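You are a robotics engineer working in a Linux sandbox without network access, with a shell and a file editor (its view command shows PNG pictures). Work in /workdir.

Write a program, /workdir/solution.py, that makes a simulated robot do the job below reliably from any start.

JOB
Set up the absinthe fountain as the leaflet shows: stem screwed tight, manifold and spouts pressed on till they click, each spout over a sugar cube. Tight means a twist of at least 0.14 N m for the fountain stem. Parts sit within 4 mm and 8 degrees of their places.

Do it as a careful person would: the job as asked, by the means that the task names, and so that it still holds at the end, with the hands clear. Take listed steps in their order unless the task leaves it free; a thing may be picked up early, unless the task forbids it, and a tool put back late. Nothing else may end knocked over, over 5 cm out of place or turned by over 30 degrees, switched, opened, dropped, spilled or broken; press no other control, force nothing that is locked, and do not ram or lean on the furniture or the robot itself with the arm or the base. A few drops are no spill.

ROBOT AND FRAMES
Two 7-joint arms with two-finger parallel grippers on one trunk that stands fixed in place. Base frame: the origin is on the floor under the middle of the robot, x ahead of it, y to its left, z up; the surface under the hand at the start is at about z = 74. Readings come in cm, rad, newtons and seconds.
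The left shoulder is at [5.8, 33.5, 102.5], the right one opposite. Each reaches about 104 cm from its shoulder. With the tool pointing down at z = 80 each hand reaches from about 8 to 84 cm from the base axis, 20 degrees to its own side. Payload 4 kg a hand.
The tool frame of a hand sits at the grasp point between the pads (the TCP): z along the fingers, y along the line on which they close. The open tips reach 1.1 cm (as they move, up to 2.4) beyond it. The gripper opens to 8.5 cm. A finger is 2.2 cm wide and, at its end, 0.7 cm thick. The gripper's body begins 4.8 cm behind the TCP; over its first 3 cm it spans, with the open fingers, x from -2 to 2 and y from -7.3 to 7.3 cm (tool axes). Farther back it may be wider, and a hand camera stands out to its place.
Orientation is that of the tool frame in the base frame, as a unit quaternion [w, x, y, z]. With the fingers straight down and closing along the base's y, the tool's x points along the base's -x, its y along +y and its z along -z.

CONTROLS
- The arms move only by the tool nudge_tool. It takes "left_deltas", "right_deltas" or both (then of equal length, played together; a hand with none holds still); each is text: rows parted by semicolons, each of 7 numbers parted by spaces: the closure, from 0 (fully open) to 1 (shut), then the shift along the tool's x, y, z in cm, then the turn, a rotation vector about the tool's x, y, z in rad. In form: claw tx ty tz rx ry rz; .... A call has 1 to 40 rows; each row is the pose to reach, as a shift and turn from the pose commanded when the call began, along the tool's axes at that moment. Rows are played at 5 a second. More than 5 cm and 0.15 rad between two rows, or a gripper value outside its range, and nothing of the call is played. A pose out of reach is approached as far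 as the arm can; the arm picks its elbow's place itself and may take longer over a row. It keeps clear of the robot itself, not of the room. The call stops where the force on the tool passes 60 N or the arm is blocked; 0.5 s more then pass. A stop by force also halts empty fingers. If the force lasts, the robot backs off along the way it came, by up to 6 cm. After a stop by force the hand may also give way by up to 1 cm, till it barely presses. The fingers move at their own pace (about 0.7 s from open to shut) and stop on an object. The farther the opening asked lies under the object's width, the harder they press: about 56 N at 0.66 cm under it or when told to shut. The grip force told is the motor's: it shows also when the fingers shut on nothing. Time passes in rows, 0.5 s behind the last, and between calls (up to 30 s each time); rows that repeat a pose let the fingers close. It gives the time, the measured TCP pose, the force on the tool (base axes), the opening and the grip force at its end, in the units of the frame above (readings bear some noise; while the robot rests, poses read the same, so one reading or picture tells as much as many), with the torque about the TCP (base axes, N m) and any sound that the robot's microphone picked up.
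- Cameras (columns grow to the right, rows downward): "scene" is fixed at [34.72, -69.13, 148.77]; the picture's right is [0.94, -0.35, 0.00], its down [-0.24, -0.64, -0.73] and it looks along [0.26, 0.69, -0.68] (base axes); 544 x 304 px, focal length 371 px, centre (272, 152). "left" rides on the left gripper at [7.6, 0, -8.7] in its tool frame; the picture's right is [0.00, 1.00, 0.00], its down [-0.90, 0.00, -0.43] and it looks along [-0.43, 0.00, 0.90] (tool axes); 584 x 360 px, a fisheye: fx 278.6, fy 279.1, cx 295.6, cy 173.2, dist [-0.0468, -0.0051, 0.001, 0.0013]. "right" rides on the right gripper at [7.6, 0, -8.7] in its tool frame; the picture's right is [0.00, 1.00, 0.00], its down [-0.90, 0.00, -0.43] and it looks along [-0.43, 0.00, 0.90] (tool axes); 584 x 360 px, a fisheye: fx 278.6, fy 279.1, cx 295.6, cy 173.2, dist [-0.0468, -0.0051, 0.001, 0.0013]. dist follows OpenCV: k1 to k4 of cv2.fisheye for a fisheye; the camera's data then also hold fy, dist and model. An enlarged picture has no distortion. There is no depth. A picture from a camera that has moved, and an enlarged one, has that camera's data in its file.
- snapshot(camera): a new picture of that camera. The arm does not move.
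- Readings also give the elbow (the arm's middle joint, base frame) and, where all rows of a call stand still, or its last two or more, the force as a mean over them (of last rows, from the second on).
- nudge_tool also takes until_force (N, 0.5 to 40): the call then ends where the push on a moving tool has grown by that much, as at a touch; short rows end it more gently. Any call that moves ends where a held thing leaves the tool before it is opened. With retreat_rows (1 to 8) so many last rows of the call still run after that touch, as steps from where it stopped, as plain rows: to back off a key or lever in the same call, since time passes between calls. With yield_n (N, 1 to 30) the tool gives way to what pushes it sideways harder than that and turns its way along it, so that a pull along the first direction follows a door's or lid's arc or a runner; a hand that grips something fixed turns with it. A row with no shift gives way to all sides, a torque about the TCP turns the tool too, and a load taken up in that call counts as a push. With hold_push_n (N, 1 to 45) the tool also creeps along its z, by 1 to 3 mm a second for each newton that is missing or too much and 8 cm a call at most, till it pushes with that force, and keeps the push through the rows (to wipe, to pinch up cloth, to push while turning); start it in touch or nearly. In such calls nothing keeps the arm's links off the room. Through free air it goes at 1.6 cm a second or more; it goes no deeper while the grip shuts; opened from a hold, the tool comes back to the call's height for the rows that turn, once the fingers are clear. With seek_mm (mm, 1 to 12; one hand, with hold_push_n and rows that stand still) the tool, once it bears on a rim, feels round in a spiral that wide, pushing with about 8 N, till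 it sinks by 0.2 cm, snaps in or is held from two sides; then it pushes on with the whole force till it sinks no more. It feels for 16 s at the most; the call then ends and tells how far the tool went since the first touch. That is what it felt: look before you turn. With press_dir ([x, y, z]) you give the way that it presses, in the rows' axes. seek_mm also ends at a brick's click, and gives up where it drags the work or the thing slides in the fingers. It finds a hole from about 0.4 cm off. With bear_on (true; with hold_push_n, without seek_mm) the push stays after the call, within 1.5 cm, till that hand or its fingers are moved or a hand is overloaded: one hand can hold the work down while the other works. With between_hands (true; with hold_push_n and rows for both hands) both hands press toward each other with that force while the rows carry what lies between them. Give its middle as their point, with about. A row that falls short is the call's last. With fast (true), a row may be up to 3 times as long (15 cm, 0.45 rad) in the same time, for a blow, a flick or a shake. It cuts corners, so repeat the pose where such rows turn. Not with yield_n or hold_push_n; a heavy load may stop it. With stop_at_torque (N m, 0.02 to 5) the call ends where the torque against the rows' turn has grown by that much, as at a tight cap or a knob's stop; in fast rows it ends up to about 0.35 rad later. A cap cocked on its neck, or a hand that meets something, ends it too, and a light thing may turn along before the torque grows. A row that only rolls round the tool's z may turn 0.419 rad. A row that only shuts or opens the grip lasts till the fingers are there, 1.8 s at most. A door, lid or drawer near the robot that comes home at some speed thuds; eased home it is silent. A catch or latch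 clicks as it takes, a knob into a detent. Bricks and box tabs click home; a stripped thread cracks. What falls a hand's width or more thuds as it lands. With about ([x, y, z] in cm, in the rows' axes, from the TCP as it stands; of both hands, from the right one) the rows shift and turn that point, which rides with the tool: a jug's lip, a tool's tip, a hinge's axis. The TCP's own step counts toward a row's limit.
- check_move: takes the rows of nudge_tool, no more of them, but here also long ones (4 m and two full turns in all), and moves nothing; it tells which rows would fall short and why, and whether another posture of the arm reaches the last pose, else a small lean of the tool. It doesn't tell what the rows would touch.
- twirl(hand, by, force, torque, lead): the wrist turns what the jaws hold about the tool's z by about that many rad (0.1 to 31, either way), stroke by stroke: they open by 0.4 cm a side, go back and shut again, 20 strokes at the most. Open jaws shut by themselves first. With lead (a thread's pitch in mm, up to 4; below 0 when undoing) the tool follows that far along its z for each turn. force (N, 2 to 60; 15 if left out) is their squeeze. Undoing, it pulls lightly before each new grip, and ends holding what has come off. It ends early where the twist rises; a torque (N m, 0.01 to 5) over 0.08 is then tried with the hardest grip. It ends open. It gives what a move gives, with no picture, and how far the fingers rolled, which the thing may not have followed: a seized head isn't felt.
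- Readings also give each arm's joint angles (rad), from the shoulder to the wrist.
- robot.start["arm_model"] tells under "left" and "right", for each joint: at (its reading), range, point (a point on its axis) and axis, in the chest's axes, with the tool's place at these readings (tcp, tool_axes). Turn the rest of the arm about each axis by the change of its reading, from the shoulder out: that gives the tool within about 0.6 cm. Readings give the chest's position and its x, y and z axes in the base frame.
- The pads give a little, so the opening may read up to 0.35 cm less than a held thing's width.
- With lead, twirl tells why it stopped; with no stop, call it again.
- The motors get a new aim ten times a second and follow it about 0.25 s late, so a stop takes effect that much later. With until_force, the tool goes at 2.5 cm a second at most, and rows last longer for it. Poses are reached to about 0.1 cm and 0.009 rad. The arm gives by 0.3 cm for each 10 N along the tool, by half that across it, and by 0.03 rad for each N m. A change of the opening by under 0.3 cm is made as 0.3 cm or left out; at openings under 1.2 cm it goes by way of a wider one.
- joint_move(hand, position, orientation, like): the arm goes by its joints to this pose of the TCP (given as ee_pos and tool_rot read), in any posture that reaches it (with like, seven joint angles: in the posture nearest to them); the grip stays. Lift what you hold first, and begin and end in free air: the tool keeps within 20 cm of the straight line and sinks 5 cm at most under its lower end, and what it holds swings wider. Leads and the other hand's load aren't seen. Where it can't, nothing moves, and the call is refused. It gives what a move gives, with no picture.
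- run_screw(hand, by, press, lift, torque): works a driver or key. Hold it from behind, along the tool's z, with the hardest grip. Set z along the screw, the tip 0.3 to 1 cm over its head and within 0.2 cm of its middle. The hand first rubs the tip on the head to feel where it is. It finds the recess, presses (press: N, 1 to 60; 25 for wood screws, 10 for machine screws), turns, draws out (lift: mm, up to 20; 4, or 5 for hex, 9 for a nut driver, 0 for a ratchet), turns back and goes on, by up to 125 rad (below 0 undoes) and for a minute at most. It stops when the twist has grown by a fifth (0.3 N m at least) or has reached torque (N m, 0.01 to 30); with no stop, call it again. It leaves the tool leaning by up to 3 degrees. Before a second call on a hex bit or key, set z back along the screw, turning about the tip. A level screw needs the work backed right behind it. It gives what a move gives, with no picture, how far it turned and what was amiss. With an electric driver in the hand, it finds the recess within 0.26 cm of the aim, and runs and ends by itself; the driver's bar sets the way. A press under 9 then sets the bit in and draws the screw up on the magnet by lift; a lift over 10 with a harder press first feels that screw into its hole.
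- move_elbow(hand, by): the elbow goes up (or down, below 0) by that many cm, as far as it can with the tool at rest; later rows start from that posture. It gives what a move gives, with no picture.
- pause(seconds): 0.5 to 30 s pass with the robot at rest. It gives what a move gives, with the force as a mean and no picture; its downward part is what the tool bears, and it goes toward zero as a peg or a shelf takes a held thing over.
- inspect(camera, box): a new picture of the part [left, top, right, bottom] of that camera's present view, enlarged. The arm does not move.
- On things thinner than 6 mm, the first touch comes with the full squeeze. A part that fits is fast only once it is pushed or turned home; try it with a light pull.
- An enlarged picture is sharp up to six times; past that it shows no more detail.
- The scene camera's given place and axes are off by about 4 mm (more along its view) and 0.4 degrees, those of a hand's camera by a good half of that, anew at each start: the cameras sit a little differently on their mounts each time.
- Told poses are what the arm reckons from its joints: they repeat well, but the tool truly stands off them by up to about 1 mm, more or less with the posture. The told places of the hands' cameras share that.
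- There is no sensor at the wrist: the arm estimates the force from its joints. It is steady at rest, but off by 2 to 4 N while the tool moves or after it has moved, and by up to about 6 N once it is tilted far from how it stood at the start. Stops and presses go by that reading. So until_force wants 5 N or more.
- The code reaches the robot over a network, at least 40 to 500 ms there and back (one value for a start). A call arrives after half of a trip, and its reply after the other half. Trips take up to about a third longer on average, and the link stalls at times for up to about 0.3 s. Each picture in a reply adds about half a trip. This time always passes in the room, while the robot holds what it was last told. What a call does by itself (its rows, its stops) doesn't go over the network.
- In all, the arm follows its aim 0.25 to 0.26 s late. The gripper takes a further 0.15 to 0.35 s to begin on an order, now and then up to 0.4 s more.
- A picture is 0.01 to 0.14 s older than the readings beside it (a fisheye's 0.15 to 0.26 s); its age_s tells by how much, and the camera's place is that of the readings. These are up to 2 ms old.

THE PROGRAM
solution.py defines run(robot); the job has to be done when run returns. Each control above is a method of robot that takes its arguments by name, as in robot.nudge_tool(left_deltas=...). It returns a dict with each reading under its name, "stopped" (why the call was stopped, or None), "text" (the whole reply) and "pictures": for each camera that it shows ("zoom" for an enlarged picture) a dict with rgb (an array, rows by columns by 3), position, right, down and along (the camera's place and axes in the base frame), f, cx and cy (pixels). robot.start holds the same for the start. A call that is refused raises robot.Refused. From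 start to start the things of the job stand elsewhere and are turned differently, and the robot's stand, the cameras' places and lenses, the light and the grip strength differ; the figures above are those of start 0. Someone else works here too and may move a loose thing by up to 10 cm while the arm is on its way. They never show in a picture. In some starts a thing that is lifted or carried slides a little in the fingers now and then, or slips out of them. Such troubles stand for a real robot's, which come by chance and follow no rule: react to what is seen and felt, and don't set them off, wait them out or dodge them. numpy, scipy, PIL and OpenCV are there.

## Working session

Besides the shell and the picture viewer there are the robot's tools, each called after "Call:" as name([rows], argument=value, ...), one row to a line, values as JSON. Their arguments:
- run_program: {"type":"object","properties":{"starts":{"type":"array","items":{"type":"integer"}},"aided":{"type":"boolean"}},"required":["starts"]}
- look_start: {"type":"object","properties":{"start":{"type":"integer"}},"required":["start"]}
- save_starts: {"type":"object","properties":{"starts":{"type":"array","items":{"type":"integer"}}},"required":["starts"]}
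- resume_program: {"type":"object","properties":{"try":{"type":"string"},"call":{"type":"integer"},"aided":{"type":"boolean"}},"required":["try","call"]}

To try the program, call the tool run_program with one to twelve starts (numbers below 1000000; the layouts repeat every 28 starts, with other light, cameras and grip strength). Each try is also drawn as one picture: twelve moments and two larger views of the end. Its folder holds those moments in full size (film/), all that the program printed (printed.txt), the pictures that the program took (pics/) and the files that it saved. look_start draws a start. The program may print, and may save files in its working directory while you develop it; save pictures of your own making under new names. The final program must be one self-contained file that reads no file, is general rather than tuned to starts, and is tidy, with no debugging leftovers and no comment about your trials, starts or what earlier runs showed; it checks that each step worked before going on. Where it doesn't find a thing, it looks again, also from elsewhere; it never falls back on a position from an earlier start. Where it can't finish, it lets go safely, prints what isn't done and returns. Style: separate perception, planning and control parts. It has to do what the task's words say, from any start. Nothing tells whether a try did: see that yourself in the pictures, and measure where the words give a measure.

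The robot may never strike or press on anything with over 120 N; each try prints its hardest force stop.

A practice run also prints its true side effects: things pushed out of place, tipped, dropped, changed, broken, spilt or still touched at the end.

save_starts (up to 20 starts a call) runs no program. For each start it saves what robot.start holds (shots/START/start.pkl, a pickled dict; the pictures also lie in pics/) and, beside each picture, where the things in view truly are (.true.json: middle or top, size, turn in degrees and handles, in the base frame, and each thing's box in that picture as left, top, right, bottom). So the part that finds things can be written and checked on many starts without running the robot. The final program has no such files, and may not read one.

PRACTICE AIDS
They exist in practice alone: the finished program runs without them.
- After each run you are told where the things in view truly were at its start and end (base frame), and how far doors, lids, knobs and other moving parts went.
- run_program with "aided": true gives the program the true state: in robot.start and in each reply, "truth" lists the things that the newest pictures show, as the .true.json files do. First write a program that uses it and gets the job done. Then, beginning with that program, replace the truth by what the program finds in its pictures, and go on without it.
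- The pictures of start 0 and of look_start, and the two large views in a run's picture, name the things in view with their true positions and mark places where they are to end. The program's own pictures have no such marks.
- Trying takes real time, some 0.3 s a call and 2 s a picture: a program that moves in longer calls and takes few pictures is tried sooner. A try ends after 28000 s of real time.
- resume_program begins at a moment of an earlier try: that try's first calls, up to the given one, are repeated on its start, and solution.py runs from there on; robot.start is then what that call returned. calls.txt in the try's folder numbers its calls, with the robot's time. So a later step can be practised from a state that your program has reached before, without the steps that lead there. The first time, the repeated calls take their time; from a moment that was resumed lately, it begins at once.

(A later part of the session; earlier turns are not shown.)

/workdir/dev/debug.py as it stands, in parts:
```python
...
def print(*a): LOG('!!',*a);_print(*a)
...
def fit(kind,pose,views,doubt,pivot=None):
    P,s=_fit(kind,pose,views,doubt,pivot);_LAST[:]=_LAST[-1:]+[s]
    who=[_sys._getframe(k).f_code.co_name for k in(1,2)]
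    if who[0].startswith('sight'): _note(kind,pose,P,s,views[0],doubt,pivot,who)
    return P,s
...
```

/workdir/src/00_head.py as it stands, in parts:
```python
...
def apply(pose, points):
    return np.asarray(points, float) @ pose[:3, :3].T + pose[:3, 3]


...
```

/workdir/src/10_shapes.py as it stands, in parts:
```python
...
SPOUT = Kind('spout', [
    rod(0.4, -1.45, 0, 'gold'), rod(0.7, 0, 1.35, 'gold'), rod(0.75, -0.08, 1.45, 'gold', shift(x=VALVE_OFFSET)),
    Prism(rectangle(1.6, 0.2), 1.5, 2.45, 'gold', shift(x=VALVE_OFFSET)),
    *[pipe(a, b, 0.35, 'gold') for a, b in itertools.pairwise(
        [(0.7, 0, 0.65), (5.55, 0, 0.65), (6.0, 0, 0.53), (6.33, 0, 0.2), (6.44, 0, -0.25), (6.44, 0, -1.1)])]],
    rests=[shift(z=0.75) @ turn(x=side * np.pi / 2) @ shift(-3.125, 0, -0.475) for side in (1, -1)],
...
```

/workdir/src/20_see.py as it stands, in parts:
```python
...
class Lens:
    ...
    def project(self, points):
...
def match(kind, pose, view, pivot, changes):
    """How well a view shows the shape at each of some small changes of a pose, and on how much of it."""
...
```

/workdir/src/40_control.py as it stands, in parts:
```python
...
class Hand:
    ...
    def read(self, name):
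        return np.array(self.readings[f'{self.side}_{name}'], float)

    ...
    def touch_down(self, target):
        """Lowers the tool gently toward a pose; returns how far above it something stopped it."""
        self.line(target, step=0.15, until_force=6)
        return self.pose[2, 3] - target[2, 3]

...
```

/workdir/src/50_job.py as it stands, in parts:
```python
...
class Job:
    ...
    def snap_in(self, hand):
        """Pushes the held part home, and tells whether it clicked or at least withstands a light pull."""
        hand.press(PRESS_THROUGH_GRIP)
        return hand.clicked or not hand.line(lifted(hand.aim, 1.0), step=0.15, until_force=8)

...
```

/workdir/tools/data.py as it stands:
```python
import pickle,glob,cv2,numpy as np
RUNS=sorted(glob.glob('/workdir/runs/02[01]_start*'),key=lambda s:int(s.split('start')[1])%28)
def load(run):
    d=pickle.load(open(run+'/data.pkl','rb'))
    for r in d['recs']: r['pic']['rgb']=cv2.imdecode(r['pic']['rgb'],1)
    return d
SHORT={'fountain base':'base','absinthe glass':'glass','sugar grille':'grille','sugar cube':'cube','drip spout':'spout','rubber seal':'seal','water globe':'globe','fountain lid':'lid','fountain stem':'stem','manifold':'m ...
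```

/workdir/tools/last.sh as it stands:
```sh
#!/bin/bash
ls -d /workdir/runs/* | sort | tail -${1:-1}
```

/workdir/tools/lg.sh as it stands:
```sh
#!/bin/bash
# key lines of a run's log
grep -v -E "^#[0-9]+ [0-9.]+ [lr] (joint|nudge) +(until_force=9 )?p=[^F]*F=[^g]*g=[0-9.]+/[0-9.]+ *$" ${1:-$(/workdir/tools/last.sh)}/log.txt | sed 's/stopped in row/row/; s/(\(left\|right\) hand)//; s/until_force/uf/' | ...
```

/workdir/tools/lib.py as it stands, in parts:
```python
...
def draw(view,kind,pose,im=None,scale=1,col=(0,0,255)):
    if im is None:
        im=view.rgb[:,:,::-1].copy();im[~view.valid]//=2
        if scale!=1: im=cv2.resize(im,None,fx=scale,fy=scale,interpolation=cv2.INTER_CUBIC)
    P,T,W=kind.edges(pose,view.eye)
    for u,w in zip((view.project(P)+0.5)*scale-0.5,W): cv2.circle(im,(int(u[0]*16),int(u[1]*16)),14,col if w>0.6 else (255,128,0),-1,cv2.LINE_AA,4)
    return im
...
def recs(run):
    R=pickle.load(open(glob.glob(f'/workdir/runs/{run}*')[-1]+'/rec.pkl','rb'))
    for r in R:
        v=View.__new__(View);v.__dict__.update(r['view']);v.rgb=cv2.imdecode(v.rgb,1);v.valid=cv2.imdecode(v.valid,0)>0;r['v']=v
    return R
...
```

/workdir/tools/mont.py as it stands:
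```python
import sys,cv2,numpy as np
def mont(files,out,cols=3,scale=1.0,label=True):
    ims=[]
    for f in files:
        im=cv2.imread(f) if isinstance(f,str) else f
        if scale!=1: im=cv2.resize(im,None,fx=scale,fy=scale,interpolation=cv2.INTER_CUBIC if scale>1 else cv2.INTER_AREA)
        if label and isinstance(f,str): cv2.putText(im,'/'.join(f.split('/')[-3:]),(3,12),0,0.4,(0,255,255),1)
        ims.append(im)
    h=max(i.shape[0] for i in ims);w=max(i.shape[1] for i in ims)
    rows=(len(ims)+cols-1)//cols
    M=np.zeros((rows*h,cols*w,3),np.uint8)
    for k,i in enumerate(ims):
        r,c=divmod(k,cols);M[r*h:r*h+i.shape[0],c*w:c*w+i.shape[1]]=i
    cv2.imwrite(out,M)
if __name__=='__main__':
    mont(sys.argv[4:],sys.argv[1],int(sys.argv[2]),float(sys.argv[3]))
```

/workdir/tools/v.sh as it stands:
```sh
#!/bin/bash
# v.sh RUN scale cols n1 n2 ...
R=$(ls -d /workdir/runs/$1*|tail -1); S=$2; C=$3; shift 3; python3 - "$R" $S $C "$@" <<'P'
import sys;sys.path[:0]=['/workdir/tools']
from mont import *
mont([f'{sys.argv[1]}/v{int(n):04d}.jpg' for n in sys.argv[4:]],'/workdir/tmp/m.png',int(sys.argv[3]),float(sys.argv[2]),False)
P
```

Call:
run_program(starts=[29,2,5,11], aided=true)

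```text
start 29: the program ran to its end; ended at 2026 s after 1146 calls; force stops 0; side effects: none; picture: runs/024_start29/film.png
truly, at the start (base frame, cm): fountain base middle [54.4, 6.9, 75.5], turned -76.0 degrees; absinthe glass middle [68.9, 43.5, 78.4], turned -64.0 degrees; sugar grille middle [55.7, 35.8, 74.8], turned 144.0 degrees; sugar cube middle [70.8, -9.7, 76.8], turned -106.0 degrees; absinthe glass middle [37.0, 18.7, 78.4], turned -70.0 degrees; sugar grille middle [45.5, 33.2, 74.8], turned 100.0 degrees; sugar cube middle [70.2, -13.4, 76.8], turned -92.0 degrees; drip spout middle [38.1, -36.8, 74.7], turned -89.0 degrees; drip spout middle [79.6, -25.5, 74.7], turned -63.0 degrees; rubber seal middle [40.0, -8.8, 75.5], turned 74.0 degrees; water globe middle [62.1, -43.1, 79.5], turned 165.0 degrees; fountain lid middle [56.0, -24.5, 76.0], turned 48.0 degrees; fountain stem middle [70.6, 16.3, 75.6], turned -92.0 degrees; manifold middle [45.5, -23.3, 76.5], turned -95.0 degrees; spout block middle [69.3, -11.4, 75.0], turned -99.0 degrees
truly, at the end (base frame, cm): fountain base middle [54.4, 6.9, 75.5], turned -76.0 degrees; absinthe glass middle [68.9, 43.5, 78.4], turned -64.0 degrees; sugar grille middle [55.7, 35.8, 74.8], turned 144.0 degrees; sugar cube middle [70.8, -9.7, 76.8], turned -106.0 degrees; absinthe glass middle [37.0, 18.7, 78.4], turned -70.0 degrees; sugar grille middle [45.5, 33.2, 74.8], turned 100.0 degrees; sugar cube middle [70.2, -13.4, 76.8], turned -92.0 degrees; drip spout middle [55.9, 0.6, 90.0], turned -76.0 degrees; rubber seal middle [40.3, 0.1, 75.5], turned 89.0 degrees; water globe middle [62.1, -43.1, 79.5], turned 165.0 degrees; fountain lid middle [56.0, -24.5, 76.0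], turned 48.0 degrees; fountain stem middle [54.4, 6.9, 82.0], turned 121.0 degrees; manifold middle [54.4, 6.9, 89.3], turned -77.0 degrees
Setback: the right fingers did not close on the spout.
Setback: the spout does not go into its place.
Setback: the seal does not go into its place.
Setback: the seal does not go into its place.
Setback: the seal does not go into its place.
Setback: the seal does not go into its place.
Setback: the seal does not go into its place.
Setback: the seal does not go into its place.
Not done: a seal is not in its place.
Not done: a globe is not in its place.
Not done: a lid is not in its place.

start 2: the program ran to its end; ended at 1186 s after 565 calls; force stops 0; side effects: none; picture: runs/024_start2/film.png
truly, at the start (base frame, cm): fountain base middle [46.9, 18.4, 75.5], turned 5.0 degrees; absinthe glass middle [43.0, 36.5, 78.4], turned -150.0 degrees; sugar grille middle [75.9, 23.2, 74.8], turned -31.0 degrees; sugar cube middle [73.0, -5.6, 76.8], turned -97.0 degrees; absinthe glass middle [60.9, 63.2, 78.4], turned 105.0 degrees; sugar grille middle [55.5, 38.5, 74.8], turned 51.0 degrees; sugar cube middle [73.0, -9.4, 76.8], turned -83.0 degrees; drip spout middle [78.9, 0.4, 74.7], turned -104.0 degrees; drip spout middle [39.4, -7.3, 74.7], turned 111.0 degrees; rubber seal middle [49.9, -17.9, 75.5], turned -144.0 degrees; water globe middle [69.1, -30.8, 79.5], turned 30.0 degrees; fountain lid middle [46.1, -30.8, 76.0], turned -6.0 degrees; fountain stem middle [70.4, 9.4, 75.6], turned 107.0 degrees; manifold middle [57.3, -2.5, 76.5], turned -30.0 degrees; spout block middle [71.8, -7.5, 75.0], turned -90.0 degrees
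truly, at the end (base frame, cm): fountain base middle [46.8, 18.3, 75.5], turned 5.0 degrees; absinthe glass middle [43.0, 36.5, 78.4], turned -150.0 degrees; sugar grille middle [75.9, 23.2, 74.8], turned -31.0 degrees; sugar cube middle [73.0, -5.6, 76.8], turned -97.0 degrees; absinthe glass middle [60.9, 63.2, 78.4], turned 105.0 degrees; sugar grille middle [55.5, 38.5, 74.8], turned 51.0 degrees; sugar cube middle [73.0, -9.4, 76.8], turned -83.0 degrees; drip spout middle [40.4, 17.7, 90.0], turned -174.0 degrees; drip spout middle [53.3, 19.0, 90.0], turned 6.0 degrees; rubber seal middle [46.7, 5.7, 75.5], turned 18.0 degrees; water globe middle [69.1, -30.8, 79.5], turned 30.0 degrees; fountain lid middle [46.1, -30.8, 76.0], turned -6.0 degrees; fountain stem middle [46.8, 18.3, 82.0], turned 111.0 degrees; manifold middle [46.8, 18.3, 89.3], turned 6.0 degrees
Setback: the left arm finds no clear way.
Setback: the seal does not go into its place.
Setback: the seal is not where it was.
Setback: the left fingers did not close on the seal.
Setback: the seal does not go into its place.
Setback: the seal slipped out of the right hand.
Setback: the left fingers did not close on the seal.
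Not done: a seal is not in its place.
Not done: a globe is not in its place.
Not done: a lid is not in its place.

start 5: the program ran to its end; ended at 1694 s after 890 calls; force stops 0; side effects: none; picture: runs/024_start5/film.png
truly, at the start (base frame, cm): fountain base middle [70.7, 15.0, 75.5], turned 82.0 degrees; absinthe glass middle [75.2, 47.8, 78.4], turned -43.0 degrees; sugar grille middle [58.4, -2.2, 74.8], turned 108.0 degrees; sugar cube middle [70.5, -13.5, 76.8], turned -82.0 degrees; absinthe glass middle [45.7, 22.9, 78.4], turned -152.0 degrees; sugar grille middle [73.4, 36.3, 74.8], turned 90.0 degrees; sugar cube middle [71.5, -17.1, 76.8], turned -68.0 degrees; drip spout middle [57.9, 6.4, 74.7], turned 26.0 degrees; drip spout middle [78.2, -14.9, 74.7], turned -77.0 degrees; rubber seal middle [63.9, -30.4, 75.5], turned -153.0 degrees; water globe middle [74.8, -32.3, 79.5], turned -19.0 degrees; fountain lid middle [39.5, -14.3, 76.0], turned -39.0 degrees; fountain stem middle [47.3, 34.0, 75.6], turned -133.0 degrees; manifold middle [56.7, -14.4, 76.5], turned 29.0 degrees; spout block middle [69.8, -15.6, 75.0], turned -75.0 degrees
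truly, at the end (base frame, cm): fountain base middle [70.7, 15.0, 75.5], turned 82.0 degrees; absinthe glass middle [75.2, 47.8, 78.4], turned -43.0 degrees; sugar grille middle [58.4, -2.2, 74.8], turned 108.0 degrees; sugar cube middle [70.5, -13.5, 76.8], turned -82.0 degrees; absinthe glass middle [45.7, 22.9, 78.4], turned -152.0 degrees; sugar grille middle [73.4, 36.3, 74.8], turned 90.0 degrees; sugar cube middle [71.5, -17.1, 76.8], turned -68.0 degrees; drip spout middle [71.7, 21.4, 90.0], turned 81.0 degrees; drip spout middle [69.7, 8.6, 90.0], turned -98.0 degrees; rubber seal middle [40.4, 0.4, 75.5], turned -125.0 degrees; water globe middle [74.8, -32.3, 79.5], turned -19.0 degrees; fountain lid middle [39.5, -14.3, 76.0], turned -39.0 degrees; fountain stem middle [70.7, 15.0, 82.0], turned -115.0 degrees; manifold middle [70.7, 15.0, 89.3], turned 81.0 degrees
Setback: the seal does not go into its place.
Setback: the seal does not go into its place.
Setback: the seal does not go into its place.
Setback: the seal does not go into its place.
Setback: the seal does not go into its place.
Setback: the seal does not go into its place.
Not done: a seal is not in its place.
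Not done: a globe is not in its place.
Not done: a lid is not in its place.

start 11: the program ran to its end; ended at 1630 s after 703 calls; force stops 0; side effects: none; picture: runs/024_start11/film.png
truly, at the start (base frame, cm): fountain base middle [60.0, 5.0, 75.5], turned -90.0 degrees; absinthe glass middle [69.7, 15.4, 78.4], turned -5.0 degrees; sugar grille middle [46.0, 26.4, 74.8], turned 109.0 degrees; sugar cube middle [69.3, -17.8, 76.8], turned -76.0 degrees; absinthe glass middle [64.5, 55.6, 78.4], turned 16.0 degrees; sugar grille middle [49.3, 7.2, 74.8], turned -173.0 degrees; sugar cube middle [70.6, -21.4, 76.8], turned -62.0 degrees; drip spout middle [78.8, 2.3, 74.7], turned -118.0 degrees; drip spout middle [78.4, -8.4, 74.7], turned -90.0 degrees; rubber seal middle [54.1, -41.1, 75.5], turned 15.0 degrees; water globe middle [69.5, -43.2, 79.5], turned 129.0 degrees; fountain lid middle [47.4, -1.7, 76.0], turned 55.0 degrees; fountain stem middle [71.8, 35.4, 75.6], turned -18.0 degrees; manifold middle [69.7, 0.6, 76.5], turned -83.0 degrees; spout block middle [68.8, -20.0, 75.0], turned -69.0 degrees; fountain leaflet middle [92.9, 5.0, 87.3], turned -90.0 degrees
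truly, at the end (base frame, cm): fountain base middle [60.0, 5.0, 75.5], turned -90.0 degrees; absinthe glass middle [69.7, 15.4, 78.4], turned -5.0 degrees; sugar grille middle [46.0, 26.4, 74.8], turned 109.0 degrees; sugar cube middle [69.3, -17.8, 76.8], turned -76.0 degrees; absinthe glass middle [64.5, 55.7, 78.4], turned 16.0 degrees; sugar grille middle [49.3, 7.2, 74.8], turned -173.0 degrees; sugar cube middle [70.6, -21.4, 76.8], turned -62.0 degrees; drip spout middle [59.9, 11.5, 90.0], turned 90.0 degrees; drip spout middle [60.1, -1.5, 90.0], turned -90.0 degrees; rubber seal middle [35.9, -0.1, 75.5], turned 172.0 degrees; water globe middle [69.5, -43.2, 79.5], turned 129.0 degrees; fountain lid middle [47.4, -1.7, 76.0], turned 55.0 degrees; fountain stem middle [60.0, 5.0, 82.0], turned 103.0 degrees; manifold middle [60.0, 5.0, 89.3], turned -89.0 degrees
Setback: the spout slipped out of the right hand.
Setback: the seal does not go into its place.
Setback: the seal slipped out of the right hand.
Setback: the seal does not go into its place.
Setback: the seal is not where it was.
Setback: a seal had to be looked for again.
Setback: the seal does not go into its place.
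Not done: a seal is not in its place.
Not done: a globe is not in its place.
Not done: a lid is not in its place.
```

```bash
cd /workdir; for s in 29 2 5 11; do tail -1 runs/024_start$s/log.txt; done; tools/lg.sh runs/024_start29 210 | awk '/plan spout/{f=1} /plan seal/{f=0} f' | head -90
```

```text
== real 2322 calls 1146
== real 1344 calls 565
== real 1973 calls 890
== real 1857 calls 703
== plan spout 79.5 -25.3 74.8 R1.7 w2.53 tilt 15 meet L2.6 w1.4 tilt 10 final 53.3 10.1 89.5
#145    pick/sight spout s=0.54 (was 0.31) moved -0.13 -0.20 0.00 0.3deg c=79.48 -25.56 74.75 tilt=90.0 yaw=-63.7 | TRUE d=-0.12 -0.06 0.05 tilt=90 yaw=-63.0 z=[73.9, 75.5]
#148    pick/sight_between_fingers spout s=0.01 (was 0.00) moved 0.04 0.04 0.00 0.9deg c=79.52 -25.51 74.75 tilt=90.0 yaw=-64.6 | TRUE d=9.42 1.39 0.05 tilt=90 yaw=-64.0 z=[73.9, 75.5]
!! Setback: the right fingers did not close on the spout.
== found spout [('69.8 -26.9 74.8', 90)]
== plan spout 69.8 -26.9 74.8 R0.2 w2.53 tilt 0 meet L1.9 w1.4 tilt 0 final 53.3 10.1 89.5
#164    pick/sight spout s=0.52 (was 0.48) moved 0.07 -0.01 0.00 0.3deg c=69.96 -26.98 74.75 tilt=90.0 yaw=-64.7 | TRUE d=-0.14 -0.08 0.05 tilt=90 yaw=-64.0 z=[73.9, 75.5]
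#167    pick/sight_between_fingers spout s=0.55 (was 0.47) moved -0.00 0.09 0.00 0.1deg c=69.96 -26.89 74.75 tilt=90.0 yaw=-64.6 | TRUE d=-0.14 0.01 0.05 tilt=90 yaw=-64.0 z=[73.9, 75.5]
#169    pick/sight_between_fingers spout s=0.53 (was 0.42) moved -0.10 -0.07 0.00 1.7deg c=69.86 -26.96 74.75 tilt=90.0 yaw=-66.3 | TRUE d=-0.14 0.04 0.05 tilt=90 yaw=-66.0 z=[73.9, 75.6]
#175    hand_over/sight_held spout s=0.63 (was 0.40 0.58/0.63) moved 0.09 0.22 -0.17 0.5deg c=37.04 -19.21 90.35 tilt=0.3 yaw=168.0 | TRUE d=0.04 0.19 0.05 tilt=1 yaw=169.0 z=[88.3, 92.3]
#180    hand_over/sight_offered spout s=0.55 (was 0.24 0.50/0.55) moved 0.15 -0.30 -0.49 4.3deg c=37.11 -19.65 90.03 tilt=4.1 yaw=168.6 | TRUE d=0.21 -0.05 -0.47 tilt=1 yaw=170.0 z=[88.5, 92.5]
#186    hand_over/sight_held spout s=0.63 (was 0.52 0.63/0.66) moved -0.13 -0.02 0.01 0.6deg c=36.94 -19.67 90.03 tilt=4.1 yaw=169.2 | TRUE d=0.14 0.03 -0.57 tilt=2 yaw=169.0 z=[88.6, 92.6]
#190    sight_support/sight manifold s=0.70 (was 0.41) moved 0.22 0.10 0.00 0.4deg c=54.36 6.93 89.35 tilt=0.0 yaw=103.5 | TRUE d=-0.04 0.03 0.05 tilt=0 yaw=-77.0 z=[86.8, 91.8]
#192    insert/sight_held spout s=0.62 (was 0.51 0.62/0.65) moved 0.05 -0.01 -0.00 0.3deg c=52.80 13.30 95.99 tilt=0.1 yaw=104.5 | TRUE d=0.00 -0.10 -0.51 tilt=4 yaw=104.0 z=[94.3, 98.7]
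#194 547.8 l nudge uf=6 p=53.54 10.51 92.10 F=1.7 -2.2 1.7 g=1.4/43.1 
#195 549.6 l nudge uf=6 p=53.53 10.49 91.85 F=2.3 -0.9 1.3 g=1.4/43.6 row 6 : UNTIL
#202 560.2 l nudge uf=8 p=53.46 10.54 92.68 F=2.9 -1.6 -2.7 g=1.4/43.9 
#204    insert/sight_held spout s=0.61 (was 0.58 0.61/0.63) moved 0.00 0.05 0.00 0.1deg c=52.73 13.49 92.00 tilt=0.3 yaw=103.5 | TRUE d=0.03 -0.01 -0.60 tilt=3 yaw=104.0 z=[90.4, 94.8]
#206 566.5 l nudge uf=6 p=53.45 10.68 92.94 F=-0.4 0.9 1.0 g=1.4/43.5 row 13 : UNTIL
#207 568.1 l nudge uf=6 p=53.45 10.69 92.94 F=-0.3 0.9 0.9 g=1.4/43.7 row 4 : UNTIL
#217 582.8 l nudge uf=8 p=53.55 10.24 93.17 F=1.1 0.9 -1.0 g=1.37/44.4 
#219    insert/sight_held spout s=0.43 (was 0.36 0.43/0.43) moved 0.02 -0.04 -0.00 1.2deg c=52.72 13.20 91.98 tilt=0.2 yaw=105.4 | TRUE d=0.12 -0.00 -2.12 tilt=13 yaw=107.0 z=[91.3, 96.9]
#221 589.6 l nudge uf=6 p=53.39 10.67 92.30 F=0.4 1.3 3.8 g=1.37/44.6 
#222 591.1 l nudge uf=6 p=53.39 10.68 92.31 F=1.4 1.1 0.5 g=1.37/44.7 row 4 : UNTIL
#231 604.5 l nudge uf=8 p=53.43 10.39 92.76 F=0.0 1.0 -2.3 g=1.37/43.7 
#233    insert/sight_held spout s=0.39 (was 0.28 0.39/0.40) moved -0.07 -0.12 -0.00 1.6deg c=52.67 13.32 92.01 tilt=0.3 yaw=105.1 | TRUE d=0.07 0.12 -3.09 tilt=25 yaw=106.0 z=[91.7, 98.5]
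#235 611.0 l nudge uf=6 p=53.42 10.58 92.04 F=0.7 -0.1 -0.4 g=1.37/43.0 
#236 612.8 l nudge uf=6 p=53.42 10.59 91.85 F=0.5 0.5 0.4 g=1.37/43.1 row 5 : UNTIL
#243 623.3 l nudge uf=8 p=53.38 10.58 92.80 F=0.3 0.1 -1.9 g=1.37/43.8 
#245    insert/sight_held spout s=0.40 (was 0.36 0.40/0.41) moved 0.05 -0.16 -0.00 0.6deg c=52.84 13.01 92.00 tilt=0.1 yaw=104.3 | TRUE d=0.14 -0.09 -3.10 tilt=25 yaw=105.0 z=[91.7, 98.5]
#247 629.8 l nudge uf=6 p=53.24 10.72 92.05 F=1.1 0.7 -0.4 g=1.37/44.1 
#248 631.5 l nudge uf=6 p=53.29 10.69 91.86 F=0.8 0.3 0.9 g=1.37/43.8 row 5 : UNTIL
#255 642.4 l nudge uf=8 p=53.31 10.72 92.84 F=0.5 1.1 -2.0 g=1.37/43.7 
#257    insert/sight_held spout s=0.42 (was 0.34 0.42/0.43) moved -0.13 -0.18 0.00 1.6deg c=52.46 13.20 92.01 tilt=0.1 yaw=105.7 | TRUE d=-0.04 -0.10 -3.09 tilt=25 yaw=105.0 z=[91.7, 98.5]
#259 649.1 l nudge uf=6 p=53.37 10.85 92.05 F=1.4 1.0 -0.4 g=1.37/43.1 
#260 650.9 l nudge uf=6 p=53.40 10.86 91.85 F=0.9 1.0 0.5 g=1.37/43.1 row 5 : UNTIL
#268 662.9 l nudge uf=8 p=53.35 10.88 92.80 F=0.9 -0.2 -1.4 g=1.37/43.0 
#270    insert/sight_held spout s=0.43 (was 0.42 0.43/0.45) moved -0.03 -0.00 0.00 0.1deg c=52.59 13.18 92.00 tilt=0.2 yaw=103.9 | TRUE d=-0.11 -0.12 -3.10 tilt=25 yaw=103.0 z=[91.7, 98.5]
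#272 669.4 l nudge uf=6 p=53.55 10.80 92.04 F=-0.3 0.7 -0.4 g=1.37/43.3 
#273 671.2 l nudge uf=6 p=53.56 10.80 91.86 F=-0.6 0.7 0.1 g=1.37/43.2 row 6 : UNTIL
#280 681.9 l nudge uf=8 p=53.56 10.83 92.87 F=0.7 0.8 -1.5 g=1.37/43.5 
#282    insert/sight_held spout s=0.44 (was 0.38 0.44/0.46) moved -0.07 0.03 0.00 0.3deg c=52.89 13.20 92.06 tilt=0.2 yaw=103.7 | TRUE d=-0.11 0.00 -3.04 tilt=26 yaw=104.0 z=[91.7, 98.6]
#284 688.4 l nudge uf=6 p=53.72 10.95 91.99 F=0.2 1.4 -0.6 g=1.37/43.3 
#285 690.2 l nudge uf=6 p=53.69 10.96 91.86 F=0.9 1.8 0.8 g=1.37/44.1 row 6 : UNTIL
#292 700.7 l nudge uf=8 p=53.69 10.93 92.82 F=0.2 1.4 -1.3 g=1.37/43.9 
#294    insert/sight_held spout s=0.44 (was 0.39 0.44/0.47) moved -0.08 -0.03 0.00 1.2deg c=52.84 13.29 91.98 tilt=0.2 yaw=105.2 | TRUE d=-0.16 -0.11 -3.12 tilt=25 yaw=104.0 z=[91.7, 98.5]
#296 707.2 l nudge uf=6 p=53.52 11.08 92.01 F=-0.3 0.5 -1.2 g=1.37/44.3 
#297 709.0 l nudge uf=6 p=53.55 11.06 91.86 F=-0.3 0.2 -1.0 g=1.37/44.3 row 6 : UNTIL
#304 719.6 l nudge uf=8 p=53.51 11.12 92.85 F=-0.5 -0.5 -0.6 g=1.37/43.7 
#306    insert/sight_held spout s=0.45 (was 0.40 0.45/0.45) moved -0.04 0.11 0.00 0.5deg c=52.69 13.68 92.02 tilt=0.2 yaw=103.1 | TRUE d=-0.21 0.08 -3.08 tilt=25 yaw=103.0 z=[91.7, 98.5]
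#308 726.1 l nudge uf=6 p=53.65 10.54 92.01 F=1.8 1.1 -1.2 g=1.37/43.7 
#309 727.9 l nudge uf=6 p=53.65 10.54 91.86 F=1.1 1.4 -0.1 g=1.37/43.5 row 6 : UNTIL
#316 738.6 l nudge uf=8 p=53.70 10.50 92.83 F=-0.4 0.8 -1.8 g=1.37/43.4 
#318    insert/sight_held spout s=0.43 (was 0.42 0.43/0.45) moved -0.03 0.03 0.00 0.1deg c=52.80 12.98 92.06 tilt=0.3 yaw=104.2 | TRUE d=-0.30 -0.02 -3.04 tilt=25 yaw=104.0 z=[91.7, 98.5]
#320 745.4 l nudge uf=6 p=53.52 10.92 92.12 F=0.8 0.2 0.9 g=1.37/43.8 
#321 747.2 l nudge uf=6 p=53.54 10.92 91.84 F=0.4 -0.1 1.1 g=1.37/43.2 row 6 : UNTIL
#328 757.8 l nudge uf=8 p=53.48 11.00 92.83 F=0.6 0.8 -1.0 g=1.37/43.5 
#330    insert/sight_held spout s=0.43 (was 0.41 0.43/0.43) moved 0.01 -0.07 -0.00 0.2deg c=52.60 13.39 92.05 tilt=0.0 yaw=104.3 | TRUE d=-0.20 -0.01 -3.05 tilt=25 yaw=104.0 z=[91.7, 98.5]
#332 764.3 l nudge uf=6 p=53.46 10.48 92.06 F=0.6 -1.0 -0.7 g=1.37/43.5 
#333 766.1 l nudge uf=6 p=53.49 10.50 91.87 F=0.9 0.6 0.5 g=1.37/43.6 row 5 : UNTIL
#340 776.7 l nudge uf=8 p=53.47 10.56 92.80 F=1.7 0.9 0.0 g=1.37/44.2 
#342    insert/sight_held spout s=0.43 (was 0.43 0.43/0.44) moved 0.01 -0.05 -0.00 0.3deg c=52.76 13.02 92.06 tilt=0.1 yaw=103.7 | TRUE d=-0.14 0.02 -3.04 tilt=25 yaw=104.0 z=[91.7, 98.5]
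#344 783.5 l nudge uf=6 p=53.80 10.53 92.05 F=1.5 1.0 -1.4 g=1.37/44.0 
#345 785.3 l nudge uf=6 p=53.81 10.55 91.85 F=0.7 1.1 -0.2 g=1.37/44.0 row 5 : UNTIL
#352 795.8 l nudge uf=8 p=53.83 10.56 92.81 F=0.7 1.2 -1.7 g=1.37/44.1 
#354    insert/sight_held spout s=0.44 (was 0.41 0.44/0.42) moved -0.06 -0.00 0.00 0.5deg c=52.88 13.08 92.06 tilt=0.2 yaw=104.5 | TRUE d=-0.22 -0.02 -3.04 tilt=25 yaw=104.0 z=[91.7, 98.5]
#356 802.5 l nudge uf=6 p=53.73 11.02 92.08 F=1.6 0.8 -0.2 g=1.37/44.1 
#357 804.3 l nudge uf=6 p=53.74 11.02 91.85 F=0.6 1.1 0.8 g=1.37/43.7 row 5 : UNTIL
#364 815.1 l nudge uf=8 p=53.75 11.06 92.81 F=0.9 0.2 -0.8 g=1.37/44.4 
#366    insert/sight_held spout s=0.45 (was 0.40 0.45/0.45) moved -0.07 0.08 0.00 0.2deg c=52.83 13.58 92.08 tilt=0.1 yaw=103.7 | TRUE d=-0.27 0.08 -3.02 tilt=25 yaw=103.0 z=[91.7, 98.5]
#368 821.6 l nudge uf=6 p=53.44 10.73 92.01 F=0.6 1.6 -0.1 g=1.37/44.2 
#369 823.4 l nudge uf=6 p=53.50 10.71 91.87 F=0.2 1.9 0.6 g=1.37/44.6 row 5 : UNTIL
#376 834.0 l nudge uf=8 p=53.43 10.75 92.84 F=1.0 1.3 -2.0 g=1.37/44.3 
#378    insert/sight_held spout s=0.44 (was 0.43 0.44/0.44) moved -0.02 0.01 0.00 0.2deg c=52.43 13.38 91.97 tilt=0.3 yaw=103.8 | TRUE d=-0.37 0.18 -3.13 tilt=25 yaw=104.0 z=[91.7, 98.5]
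#380 840.7 l nudge uf=6 p=53.53 10.52 92.07 F=1.3 1.3 0.7 g=1.37/44.2 
#381 842.5 l nudge uf=6 p=53.50 10.54 91.86 F=0.9 1.6 1.1 g=1.37/44.3 row 6 : UNTIL
#389 854.4 l nudge uf=8 p=53.50 10.58 92.80 F=0.6 0.9 -1.1 g=1.37/43.7 
#391    insert/sight_held spout s=0.43 (was 0.40 0.43/0.44) moved -0.07 -0.04 0.00 0.1deg c=52.55 13.03 91.99 tilt=0.1 yaw=103.8 | TRUE d=-0.35 0.13 -3.11 tilt=25 yaw=104.0 z=[91.7, 98.5]
#393 860.9 l nudge uf=6 p=54.00 10.55 92.07 F=0.4 1.6 0.1 g=1.37/44.3 
#394 862.9 l nudge uf=6 p=53.98 10.57 91.86 F=0.8 1.7 0.6 g=1.37/44.5 row 6 : UNTIL
#401 873.4 l nudge uf=8 p=53.96 10.60 92.84 F=0.9 0.7 -1.3 g=1.37/44.2 
#403    insert/sight_held spout s=0.44 (was 0.40 0.44/0.44) moved -0.03 -0.05 0.00 0.3deg c=52.99 13.09 92.05 tilt=0.5 yaw=103.6 | TRUE d=-0.31 -0.01 -3.05 tilt=25 yaw=104.0 z=[91.8, 98.5]
#405 879.8 l nudge uf=6 p=53.88 10.82 92.01 F=-0.5 0.8 -1.4 g=1.37/44.3 
#406 881.5 l nudge uf=6 p=53.90 10.84 91.86 F=-0.2 0.7 0.1 g=1.37/44.5 row 5 : UNTIL
#414 893.3 l nudge uf=8 p=53.89 10.84 92.79 F=0.5 1.6 -1.9 g=1.37/43.9 
#416    insert/sight_held spout s=0.44 (was 0.40 0.44/0.44) moved -0.06 0.02 0.00 0.7deg c=52.99 13.41 92.00 tilt=0.1 yaw=104.5 | TRUE d=-0.31 0.11 -3.10 tilt=25 yaw=104.0 z=[91.7, 98.5]
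#418 899.9 l nudge uf=6 p=53.50 10.56 92.07 F=0.2 0.2 -0.3 g=1.37/44.2 
#419 901.7 l nudge uf=6 p=53.50 10.57 91.84 F=-0.3 0.8 0.7 g=1.37/44.1 row 5 : UNTIL
#426 912.7 l nudge uf=8 p=53.44 10.61 92.80 F=0.2 0.9 -1.5 g=1.37/43.9 
#428    insert/sight_held spout s=0.44 (was 0.42 0.44/0.44) moved -0.03 -0.01 -0.00 0.0deg c=52.46 13.23 92.10 tilt=0.4 yaw=104.1 | TRUE d=-0.34 0.13 -3.00 tilt=25 yaw=103.0 z=[91.8, 98.5]
```

```bash
cd /workdir; cat > tools/cl.py <<'E'
#!/usr/bin/env python3
# cl.py RUN kind [maxlines] [regex]: compact log of the steps of one kind
import sys,re,glob
run,kind=sys.argv[1:3];mx=int(sys.argv[3]) if len(sys.argv)>3 else 40;rx=sys.argv[4] if len(sys.argv)>4 else '.'
on=False;n=0
for l in open(glob.glob(f'/workdir/runs/{run}')[-1]+'/log.txt'):
    l=l.rstrip()
    if l.startswith('== plan'): on=l.split()[2]==kind or kind=='all';n=0
    if not on: continue
    m=re.match(r'#(\d+)\s+(\w+)/(\w+) (\w+) s=(\S+) \(was (.*?)\) moved (\S+ \S+ \S+) (\S+)deg c=(\S+ \S+ \S+) tilt=(\S+) yaw=(\S+)(?: \| TRUE d=(\S+ \S+ \S+) tilt=(\S+) yaw=(\S+) z=\[(\S+),)?',l)
    if m:
        g=m.groups();o=f"{g[0]} {g[1][:6]}/{g[2][6:10]} {g[3][:4]} {g[4]}({g[5]}) mv {g[6]} {g[7]} t{g[9]}"+(f" |d {g[11]} t{g[12]} z{g[14]}" if g[11] else '')
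        o=o.replace('0.','.')
    else:
        m=re.match(r'#(\d+) \S+ (\w) (\w+) (.*?) ?p=(\S+ \S+ \S+) F=(\S+ \S+ \S+) g=(\S+) ?(.*)',l)
        if m:
            g=m.groups();ex=re.sub(r'stopped in row \d+ \(\w+ hand\): ','',g[7])[:70]
            if not(ex or 'until_force=6' in g[3] or 'until_force=8' in g[3] or abs(float(g[5].split()[2]))>6 or rx=='ALL'): continue
            o=f"{g[0]} {g[1]} {g[3].replace('until_force=','uf')[:8]} p {g[4]} F {g[5]} g{g[6]} {ex}"
        else: o=l[:150]
    if rx!='ALL' and not re.search(rx,o): continue
    n+=1
    if n<=mx: print(o)
E
chmod +x tools/cl.py; for s in 2 5 11; do echo "--$s"; tools/cl.py 024_start$s spout 16 'plan|hand_o|insert|uf6|snap|!!|verif'; done
```

```text
--2
== plan spout 39.6 -7.2 74.8 R0.2 w2.53 tilt 0 meet L1.7 w1.4 tilt 0 final 50.2 18.7 89.5
150 hand_o/held spou .65(.46 .65/.64) mv -.01 .00 -.11 .1 t.1 |d .14 -.09 -.08 t1 z88.4
155 hand_o/offe spou .65(.49 .59/.65) mv -.23 -.00 -.35 4.5 t4.6 |d -.15 .03 -.39 t1 z88.5
161 hand_o/held spou .67(.51 .61/.67) mv .15 -.05 .11 3.7 t1.9 |d -.01 -.03 -.27 t1 z88.5
166 insert/held spou .62(.57 .62/.64) mv -.12 .00 .01 .2 t.1 |d -.15 .04 -.32 t2 z94.2
168 l uf6 p 51.20 18.69 93.44 F 0.0 2.3 -0.7 g1.37/39.2 UNTIL
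170 insert/held spou .63(.60 .63/.63) mv .02 -.01 -.00 .2 t.1 |d -.14 .02 -.28 t2 z9.2
172 l uf6 p 51.17 18.73 93.42 F 1.0 1.9 0.8 g1.37/39.3 UNTIL
174 insert/held spou .63(.59 .63/.65) mv .02 .01 -.00 .3 t.6 |d -.16 .07 -.22 t1 z9.3
176 l uf6 p 51.28 18.72 93.42 F 1.2 2.2 1.6 g1.37/39.6 UNTIL
178 insert/held spou .62(.57 .62/.64) mv .05 .03 -.00 .1 t.2 |d -.11 .12 -.21 t1 z9.3
180 l uf6 p 50.96 18.69 92.21 F 1.1 3.4 0.2 g1.37/39.5 
181 l uf6 p 50.97 18.68 92.16 F 1.0 3.5 -0.2 g1.37/39.2 UNTIL
184 l  p 50.97 18.72 92.02 F -1.9 5.2 19.9 g1.37/39.8 heard: snap
188 verify/ngs spou .70(.61 .66/.70) mv -.16 -.03 -.42 1.3 t1.3 |d -.10 .00 -.42 t0 z88.1
190 verify/ngs spou .69(.56 .64/.69) mv -.16 -.07 -.58 2.8 t2.8 |d -.10 -.04 -.59 t0 z88.1
== plan spout 79.1 0.8 74.8 L3.3 w7.49 tilt 30 > L3.0 w7.49 tilt 30 relay 36.9 0.5 74.8
212 l uf6 p 39.99 0.14 75.99 F -0.7 2.2 3.0 g7.45/44.5 
== plan spout 39.9 -0.0 74.8 L0.1 w2.53 tilt 0 meet R2.0 w1.4 tilt 0 final 43.5 18.1 89.5
226 hand_o/held spou .59(.57 .59/.62) mv -.02 -.00 .01 .4 t.6 |d .06 .05 -.11 t0 z94.6
230 hand_o/offe spou .65(.35 .58/.65) mv .18 -.05 -.00 5.4 t5.5 |d .23 -.00 -.12 t1 z94.6
236 hand_o/held spou .65(.50 .60/.65) mv -.12 -.05 -.03 2.5 t3.3 |d .10 -.07 -.15 t1 z94.6
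!! Setback: the left arm finds no clear way.
247 r uf6 p 40.71 0.02 78.23 F 1.0 -0.5 0.1 g1.37/38.6 
== plan spout 43.0 0.0 75.9 L0.1 w1.4 tilt 0 > L2.0 w1.4 tilt 0 final 43.5 18.1 89.5
267 insert/held spou .66(.54 .62/.66) mv .09 .06 -.47 4.9 t4.7 |d -.03 -.05 -.29 t4 z93.7
269 l uf6 p 43.14 17.97 92.38 F 3.5 3.7 2.3 g1.37/39.8 
270 l uf6 p 43.14 17.98 92.36 F 2.2 3.5 2.5 g1.37/39.6 UNTIL
272 l  p 43.17 18.01 92.23 F 0.0 5.7 17.0 g1.37/39.7 heard: snap
276 verify/ngs spou .70(.48 .64/.70) mv .19 .11 -.61 5.0 t4.9 |d .07 .03 -.62 t0 z88.1
278 verify/ngs spou .70(.48 .70/.72) mv .15 .10 .00 .4 t.0 |d .03 .03 -.01 t0 z88.1
--5
== plan spout 58.1 6.2 74.8 R1.0 w2.53 tilt 0 meet L3.2 w1.4 tilt 0 final 71.0 18.3 89.5
154 hand_o/held spou .61(.44 .52/.61) mv .27 .19 -.04 3.8 t.5 |d .21 .11 -.11 t2 z88.5
159 hand_o/offe spou .69(.32 .69/.72) mv -.19 -.12 .00 .0 t.4 |d .03 -.12 -.10 t2 z88.6
165 hand_o/held spou .67(.58 .64/.67) mv .06 -.05 -.25 .4 t.2 |d .08 -.11 -.35 t2 z88.6
172 insert/held spou .63(.59 .63/.63) mv -.01 -.10 -.00 .1 t.1 |d -.10 -.28 -.35 t2 z94.3
174 l uf6 p 71.25 18.97 93.52 F -0.7 0.1 1.6 g1.35/40.4 UNTIL
176 insert/held spou .63(.55 .63/.66) mv -.03 .04 .00 .1 t.0 |d -.13 -.20 -.29 t1 z9.3
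178 l uf6 p 71.25 18.92 93.50 F -2.0 1.0 1.5 g1.35/40.8 UNTIL
180 insert/held spou .64(.59 .64/.67) mv .02 .00 .00 .2 t.1 |d -.11 -.16 -.28 t1 z9.3
182 l uf6 p 71.30 19.09 93.51 F 0.1 -0.5 3.0 g1.35/40.5 UNTIL
184 insert/held spou .65(.57 .61/.65) mv .02 -.09 -.22 2.6 t2.5 |d -.09 -.25 -.65 t1 z9.3
186 l uf6 p 71.15 18.79 93.50 F -1.4 0.1 1.7 g1.35/40.2 UNTIL
188 insert/held spou .64(.52 .64/.64) mv -.02 .07 .00 .2 t.2 |d -.10 -.20 -.55 t2 z9.5
190 l uf6 p 71.16 18.94 93.53 F -0.2 -0.3 2.9 g1.35/40.7 UNTIL
192 insert/held spou .63(.56 .63/.64) mv .02 -.02 -.00 .0 t.3 |d -.05 -.20 -.63 t2 z9.5
194 l uf6 p 70.96 18.84 93.51 F 0.0 -1.1 2.0 g1.35/40.9 UNTIL
== plan spout 78.9 -15.1 74.8 R1.8 w7.49 tilt 15 > R2.0 w7.49 tilt 15 relay 36.9 0.5 74.8
234 r uf6 p 39.81 0.46 75.86 F 0.8 1.7 3.9 g7.45/47.0 
== plan spout 39.9 -0.0 74.8 R0.1 w2.53 tilt 0 meet L3.8 w1.4 tilt 10 final 70.1 11.6 89.5
248 hand_o/held spou .64(.49 .58/.64) mv .42 .18 .01 .6 t.6 |d .34 .22 -.15 t0 z94.6
252 hand_o/offe spou .62(.25 .62/.64) mv -.21 -.28 .00 .0 t.0 |d .06 -.04 -.06 t1 z94.5
258 hand_o/held spou .67(.45 .67/.69) mv -.12 -.07 .02 .3 t.1 |d -.06 -.01 -.05 t1 z94.5
264 insert/held spou .70(.50 .66/.70) mv -.06 .04 -.13 1.1 t.6 |d -.10 -.03 -.28 t1 z94.1
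266 l uf6 p 70.11 11.57 92.26 F -1.6 0.5 2.2 g1.35/37.6 
267 l uf6 p 70.13 11.56 92.21 F -0.9 0.7 2.2 g1.35/38.3 UNTIL
270 l  p 70.13 11.58 92.07 F -2.0 0.7 15.0 g1.35/38.0 heard: snap
274 verify/ngs spou .70(.49 .70/.71) mv .05 -.02 .00 .1 t.0 |d -.06 -.08 -.01 t0 z88.1
--11
== plan spout 79.0 2.6 74.8 R1.7 w2.53 tilt 30 meet L1.9 w1.4 tilt 0 final 59.9 8.5 89.5
163 hand_o/held spou .57(.43 .57/.58) mv -.14 .03 -.04 .6 t.7 |d -.20 .09 -.02 t1 z88.4
168 hand_o/offe spou .62(.34 .58/.62) mv .25 -.04 -.12 2.5 t2.5 |d .04 -.03 -.10 t0 z88.5
174 hand_o/held spou .69(.62 .69/.71) mv .05 -.01 -.00 .2 t2.5 |d .09 .07 -.14 t1 z88.5
181 insert/held spou .63(.50 .58/.63) mv .05 -.02 -.43 3.5 t3.8 |d .09 -.00 -.50 t2 z94.0
183 l uf6 p 59.95 8.85 93.54 F 1.2 -3.4 2.0 g1.34/42.7 UNTIL
185 insert/held spou .62(.61 .62/.63) mv .00 -.02 -.00 .1 t.3 |d .04 -.00 -.53 t2 z9.5
187 l uf6 p 60.05 8.86 93.54 F 0.8 -1.5 3.2 g1.34/42.7 UNTIL
189 insert/held spou .62(.57 .62/.63) mv .02 -.03 -.00 .1 t.3 |d .08 -.06 -.58 t2 z9.5
191 l uf6 p 59.93 9.08 93.55 F 1.4 -1.6 1.5 g1.34/43.1 UNTIL
193 insert/held spou .62(.48 .62/.62) mv -.04 -.01 -.00 .1 t.5 |d .06 -.05 -.49 t2 z9.5
195 l uf6 p 59.95 8.72 93.43 F -2.0 -0.8 1.7 g1.34/42.9 UNTIL
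196 l uf6 p 59.97 8.77 92.29 F -1.6 -0.9 2.0 g1.34/42.6 UNTIL
199 l  p 59.96 8.74 92.15 F -4.0 0.4 17.1 g1.34/42.7 heard: snap
203 verify/ngs spou .70(.59 .66/.70) mv -.01 -.06 -.45 2.0 t1.9 |d .12 .05 -.46 t0 z88.1
205 verify/ngs spou .72(.67 .72/.74) mv -.01 -.02 .00 .9 t.0 |d .12 .10 -.01 t0 z88.1
== plan spout 78.3 -8.1 74.8 R3.0 w2.53 tilt 30 meet L1.8 w1.4 tilt 0 final 60.1 1.7 89.5
!! Setback: the spout slipped out of the right hand.
== plan spout 44.8 -17.1 74.8 L0.2 w2.53 tilt 0 meet R2.0 w1.4 tilt 0 final 60.1 1.7 89.5
245 hand_o/held spou .63(.55 .60/.63) mv -.02 -.18 -.04 1.9 t.5 |d .01 -.13 -.14 t1 z88.6
249 hand_o/offe spou .56(.34 .56/.58) mv .04 .11 .00 .0 t.2 |d .09 .04 -.13 t1 z88.6
255 hand_o/held spou .70(.56 .70/.70) mv -.18 -.00 .00 .4 t.1 |d -.10 .02 -.13 t1 z88.6
261 insert/held spou .73(.38 .69/.73) mv -.11 .15 -.21 2.2 t2.3 |d -.09 .05 -.29 t1 z94.1
263 r uf6 p 60.04 1.37 92.25 F -0.1 1.6 2.3 g1.34/39.9 
264 r uf6 p 60.04 1.40 92.25 F -0.4 2.2 1.0 g1.34/39.9 UNTIL
269 r  p 60.03 1.34 92.10 F -4.4 0.2 23.6 g1.34/40.5 heard: snap
273 verify/ngs spou .71(.58 .67/.71) mv .05 .13 -.35 1.4 t1.4 |d -.13 .14 -.35 t0 z88.1
```

```bash
cd /workdir; tools/v.sh 024_start29 0.75 3 175 180 186 192 204 245
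```

```text
(no output)
```

View /workdir/tmp/m.png

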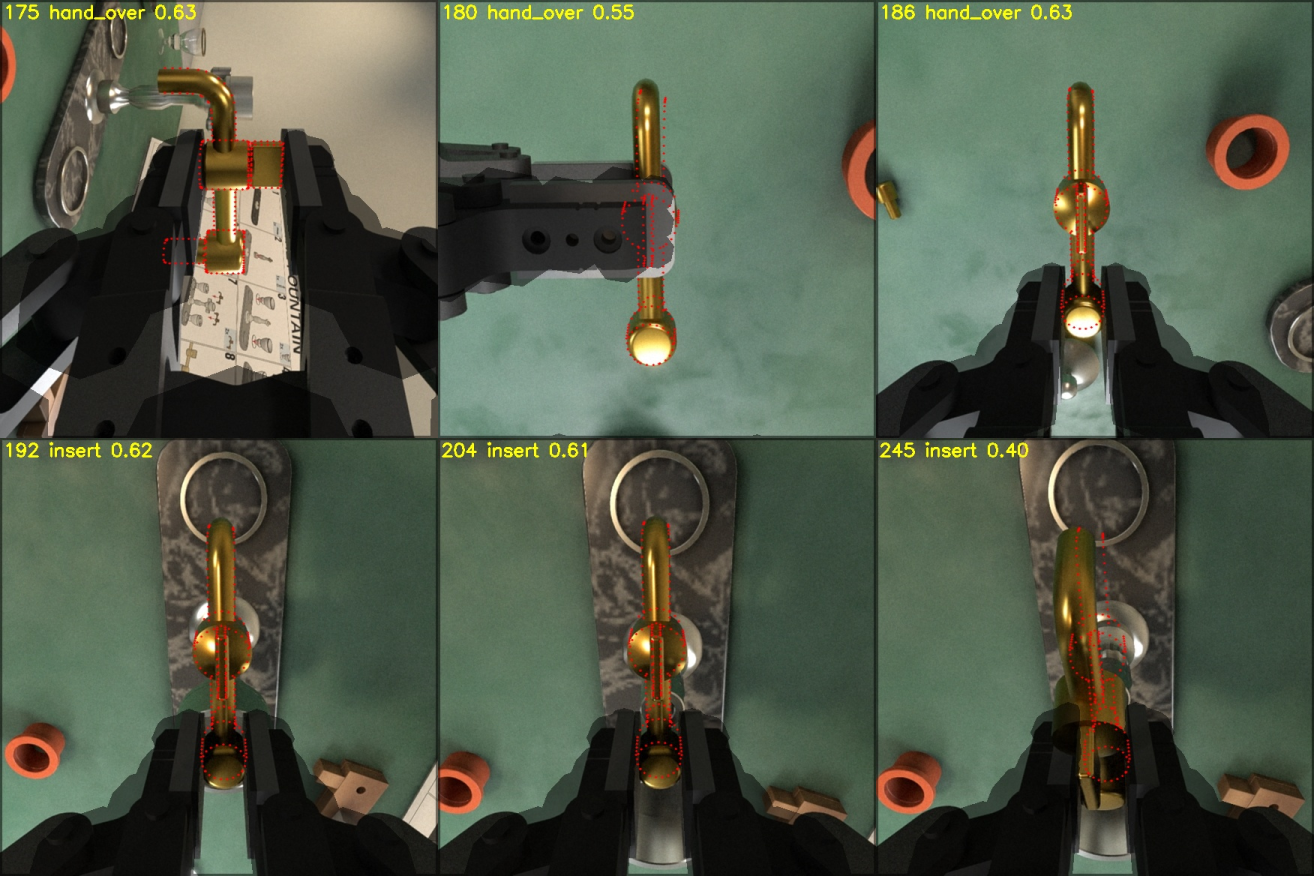

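```bash
cd /workdir; cat > tmp/sp.py <<'E'
exec(open('tools/lib.py').read())
def true_spout(r):
    """pose from the truth for upright spouts (pitch sign from z-range unknown -> level)"""
    t=min(r['truth'],key=lambda t:np.linalg.norm(apply(r['P'],(3.125,0,.475))-t['centre']))
    return t
def crop(v,P,k,sc=2.2,pts=None):
    im=draw(v,k,P,scale=sc);u=v.project(apply(P,k.surface) if pts is None else apply(P,pts))*sc
    lo=(u.min(0)-25).astype(int).clip(0);hi=(u.max(0)+25).astype(int)
    raw=cv2.resize(v.rgb[:,:,::-1],None,fx=sc,fy=sc,interpolation=cv2.INTER_CUBIC)
    return raw[lo[1]:hi[1],lo[0]:hi[0]],im[lo[1]:hi[1],lo[0]:hi[0]]
if __name__=='__main__':
    ims=[]
    for run,n in(('024_start5',274),('024_start11',205),('024_start5',258),('024_start2',150)):
        r=[r for r in recs(run) if r['n']==n][0]
        P=r['P'] if n==150 else fit(SPOUT,r['P'],[r['v']],[.1,.1,0,0,0,.02])[0]
        a,b=crop(r['v'],P,SPOUT);print(a.shape);ims+=[a,b]
    H=max(i.shape[0] for i in ims)
    cv2.imwrite('tmp/m.png',np.hstack([np.pad(i,((0,H-i.shape[0]),(0,2),(0,0))) for i in ims]))
E
python3 tmp/sp.py
```

```text
(795, 200, 3)
(462, 716, 3)
(788, 204, 3)
(661, 408, 3)
```

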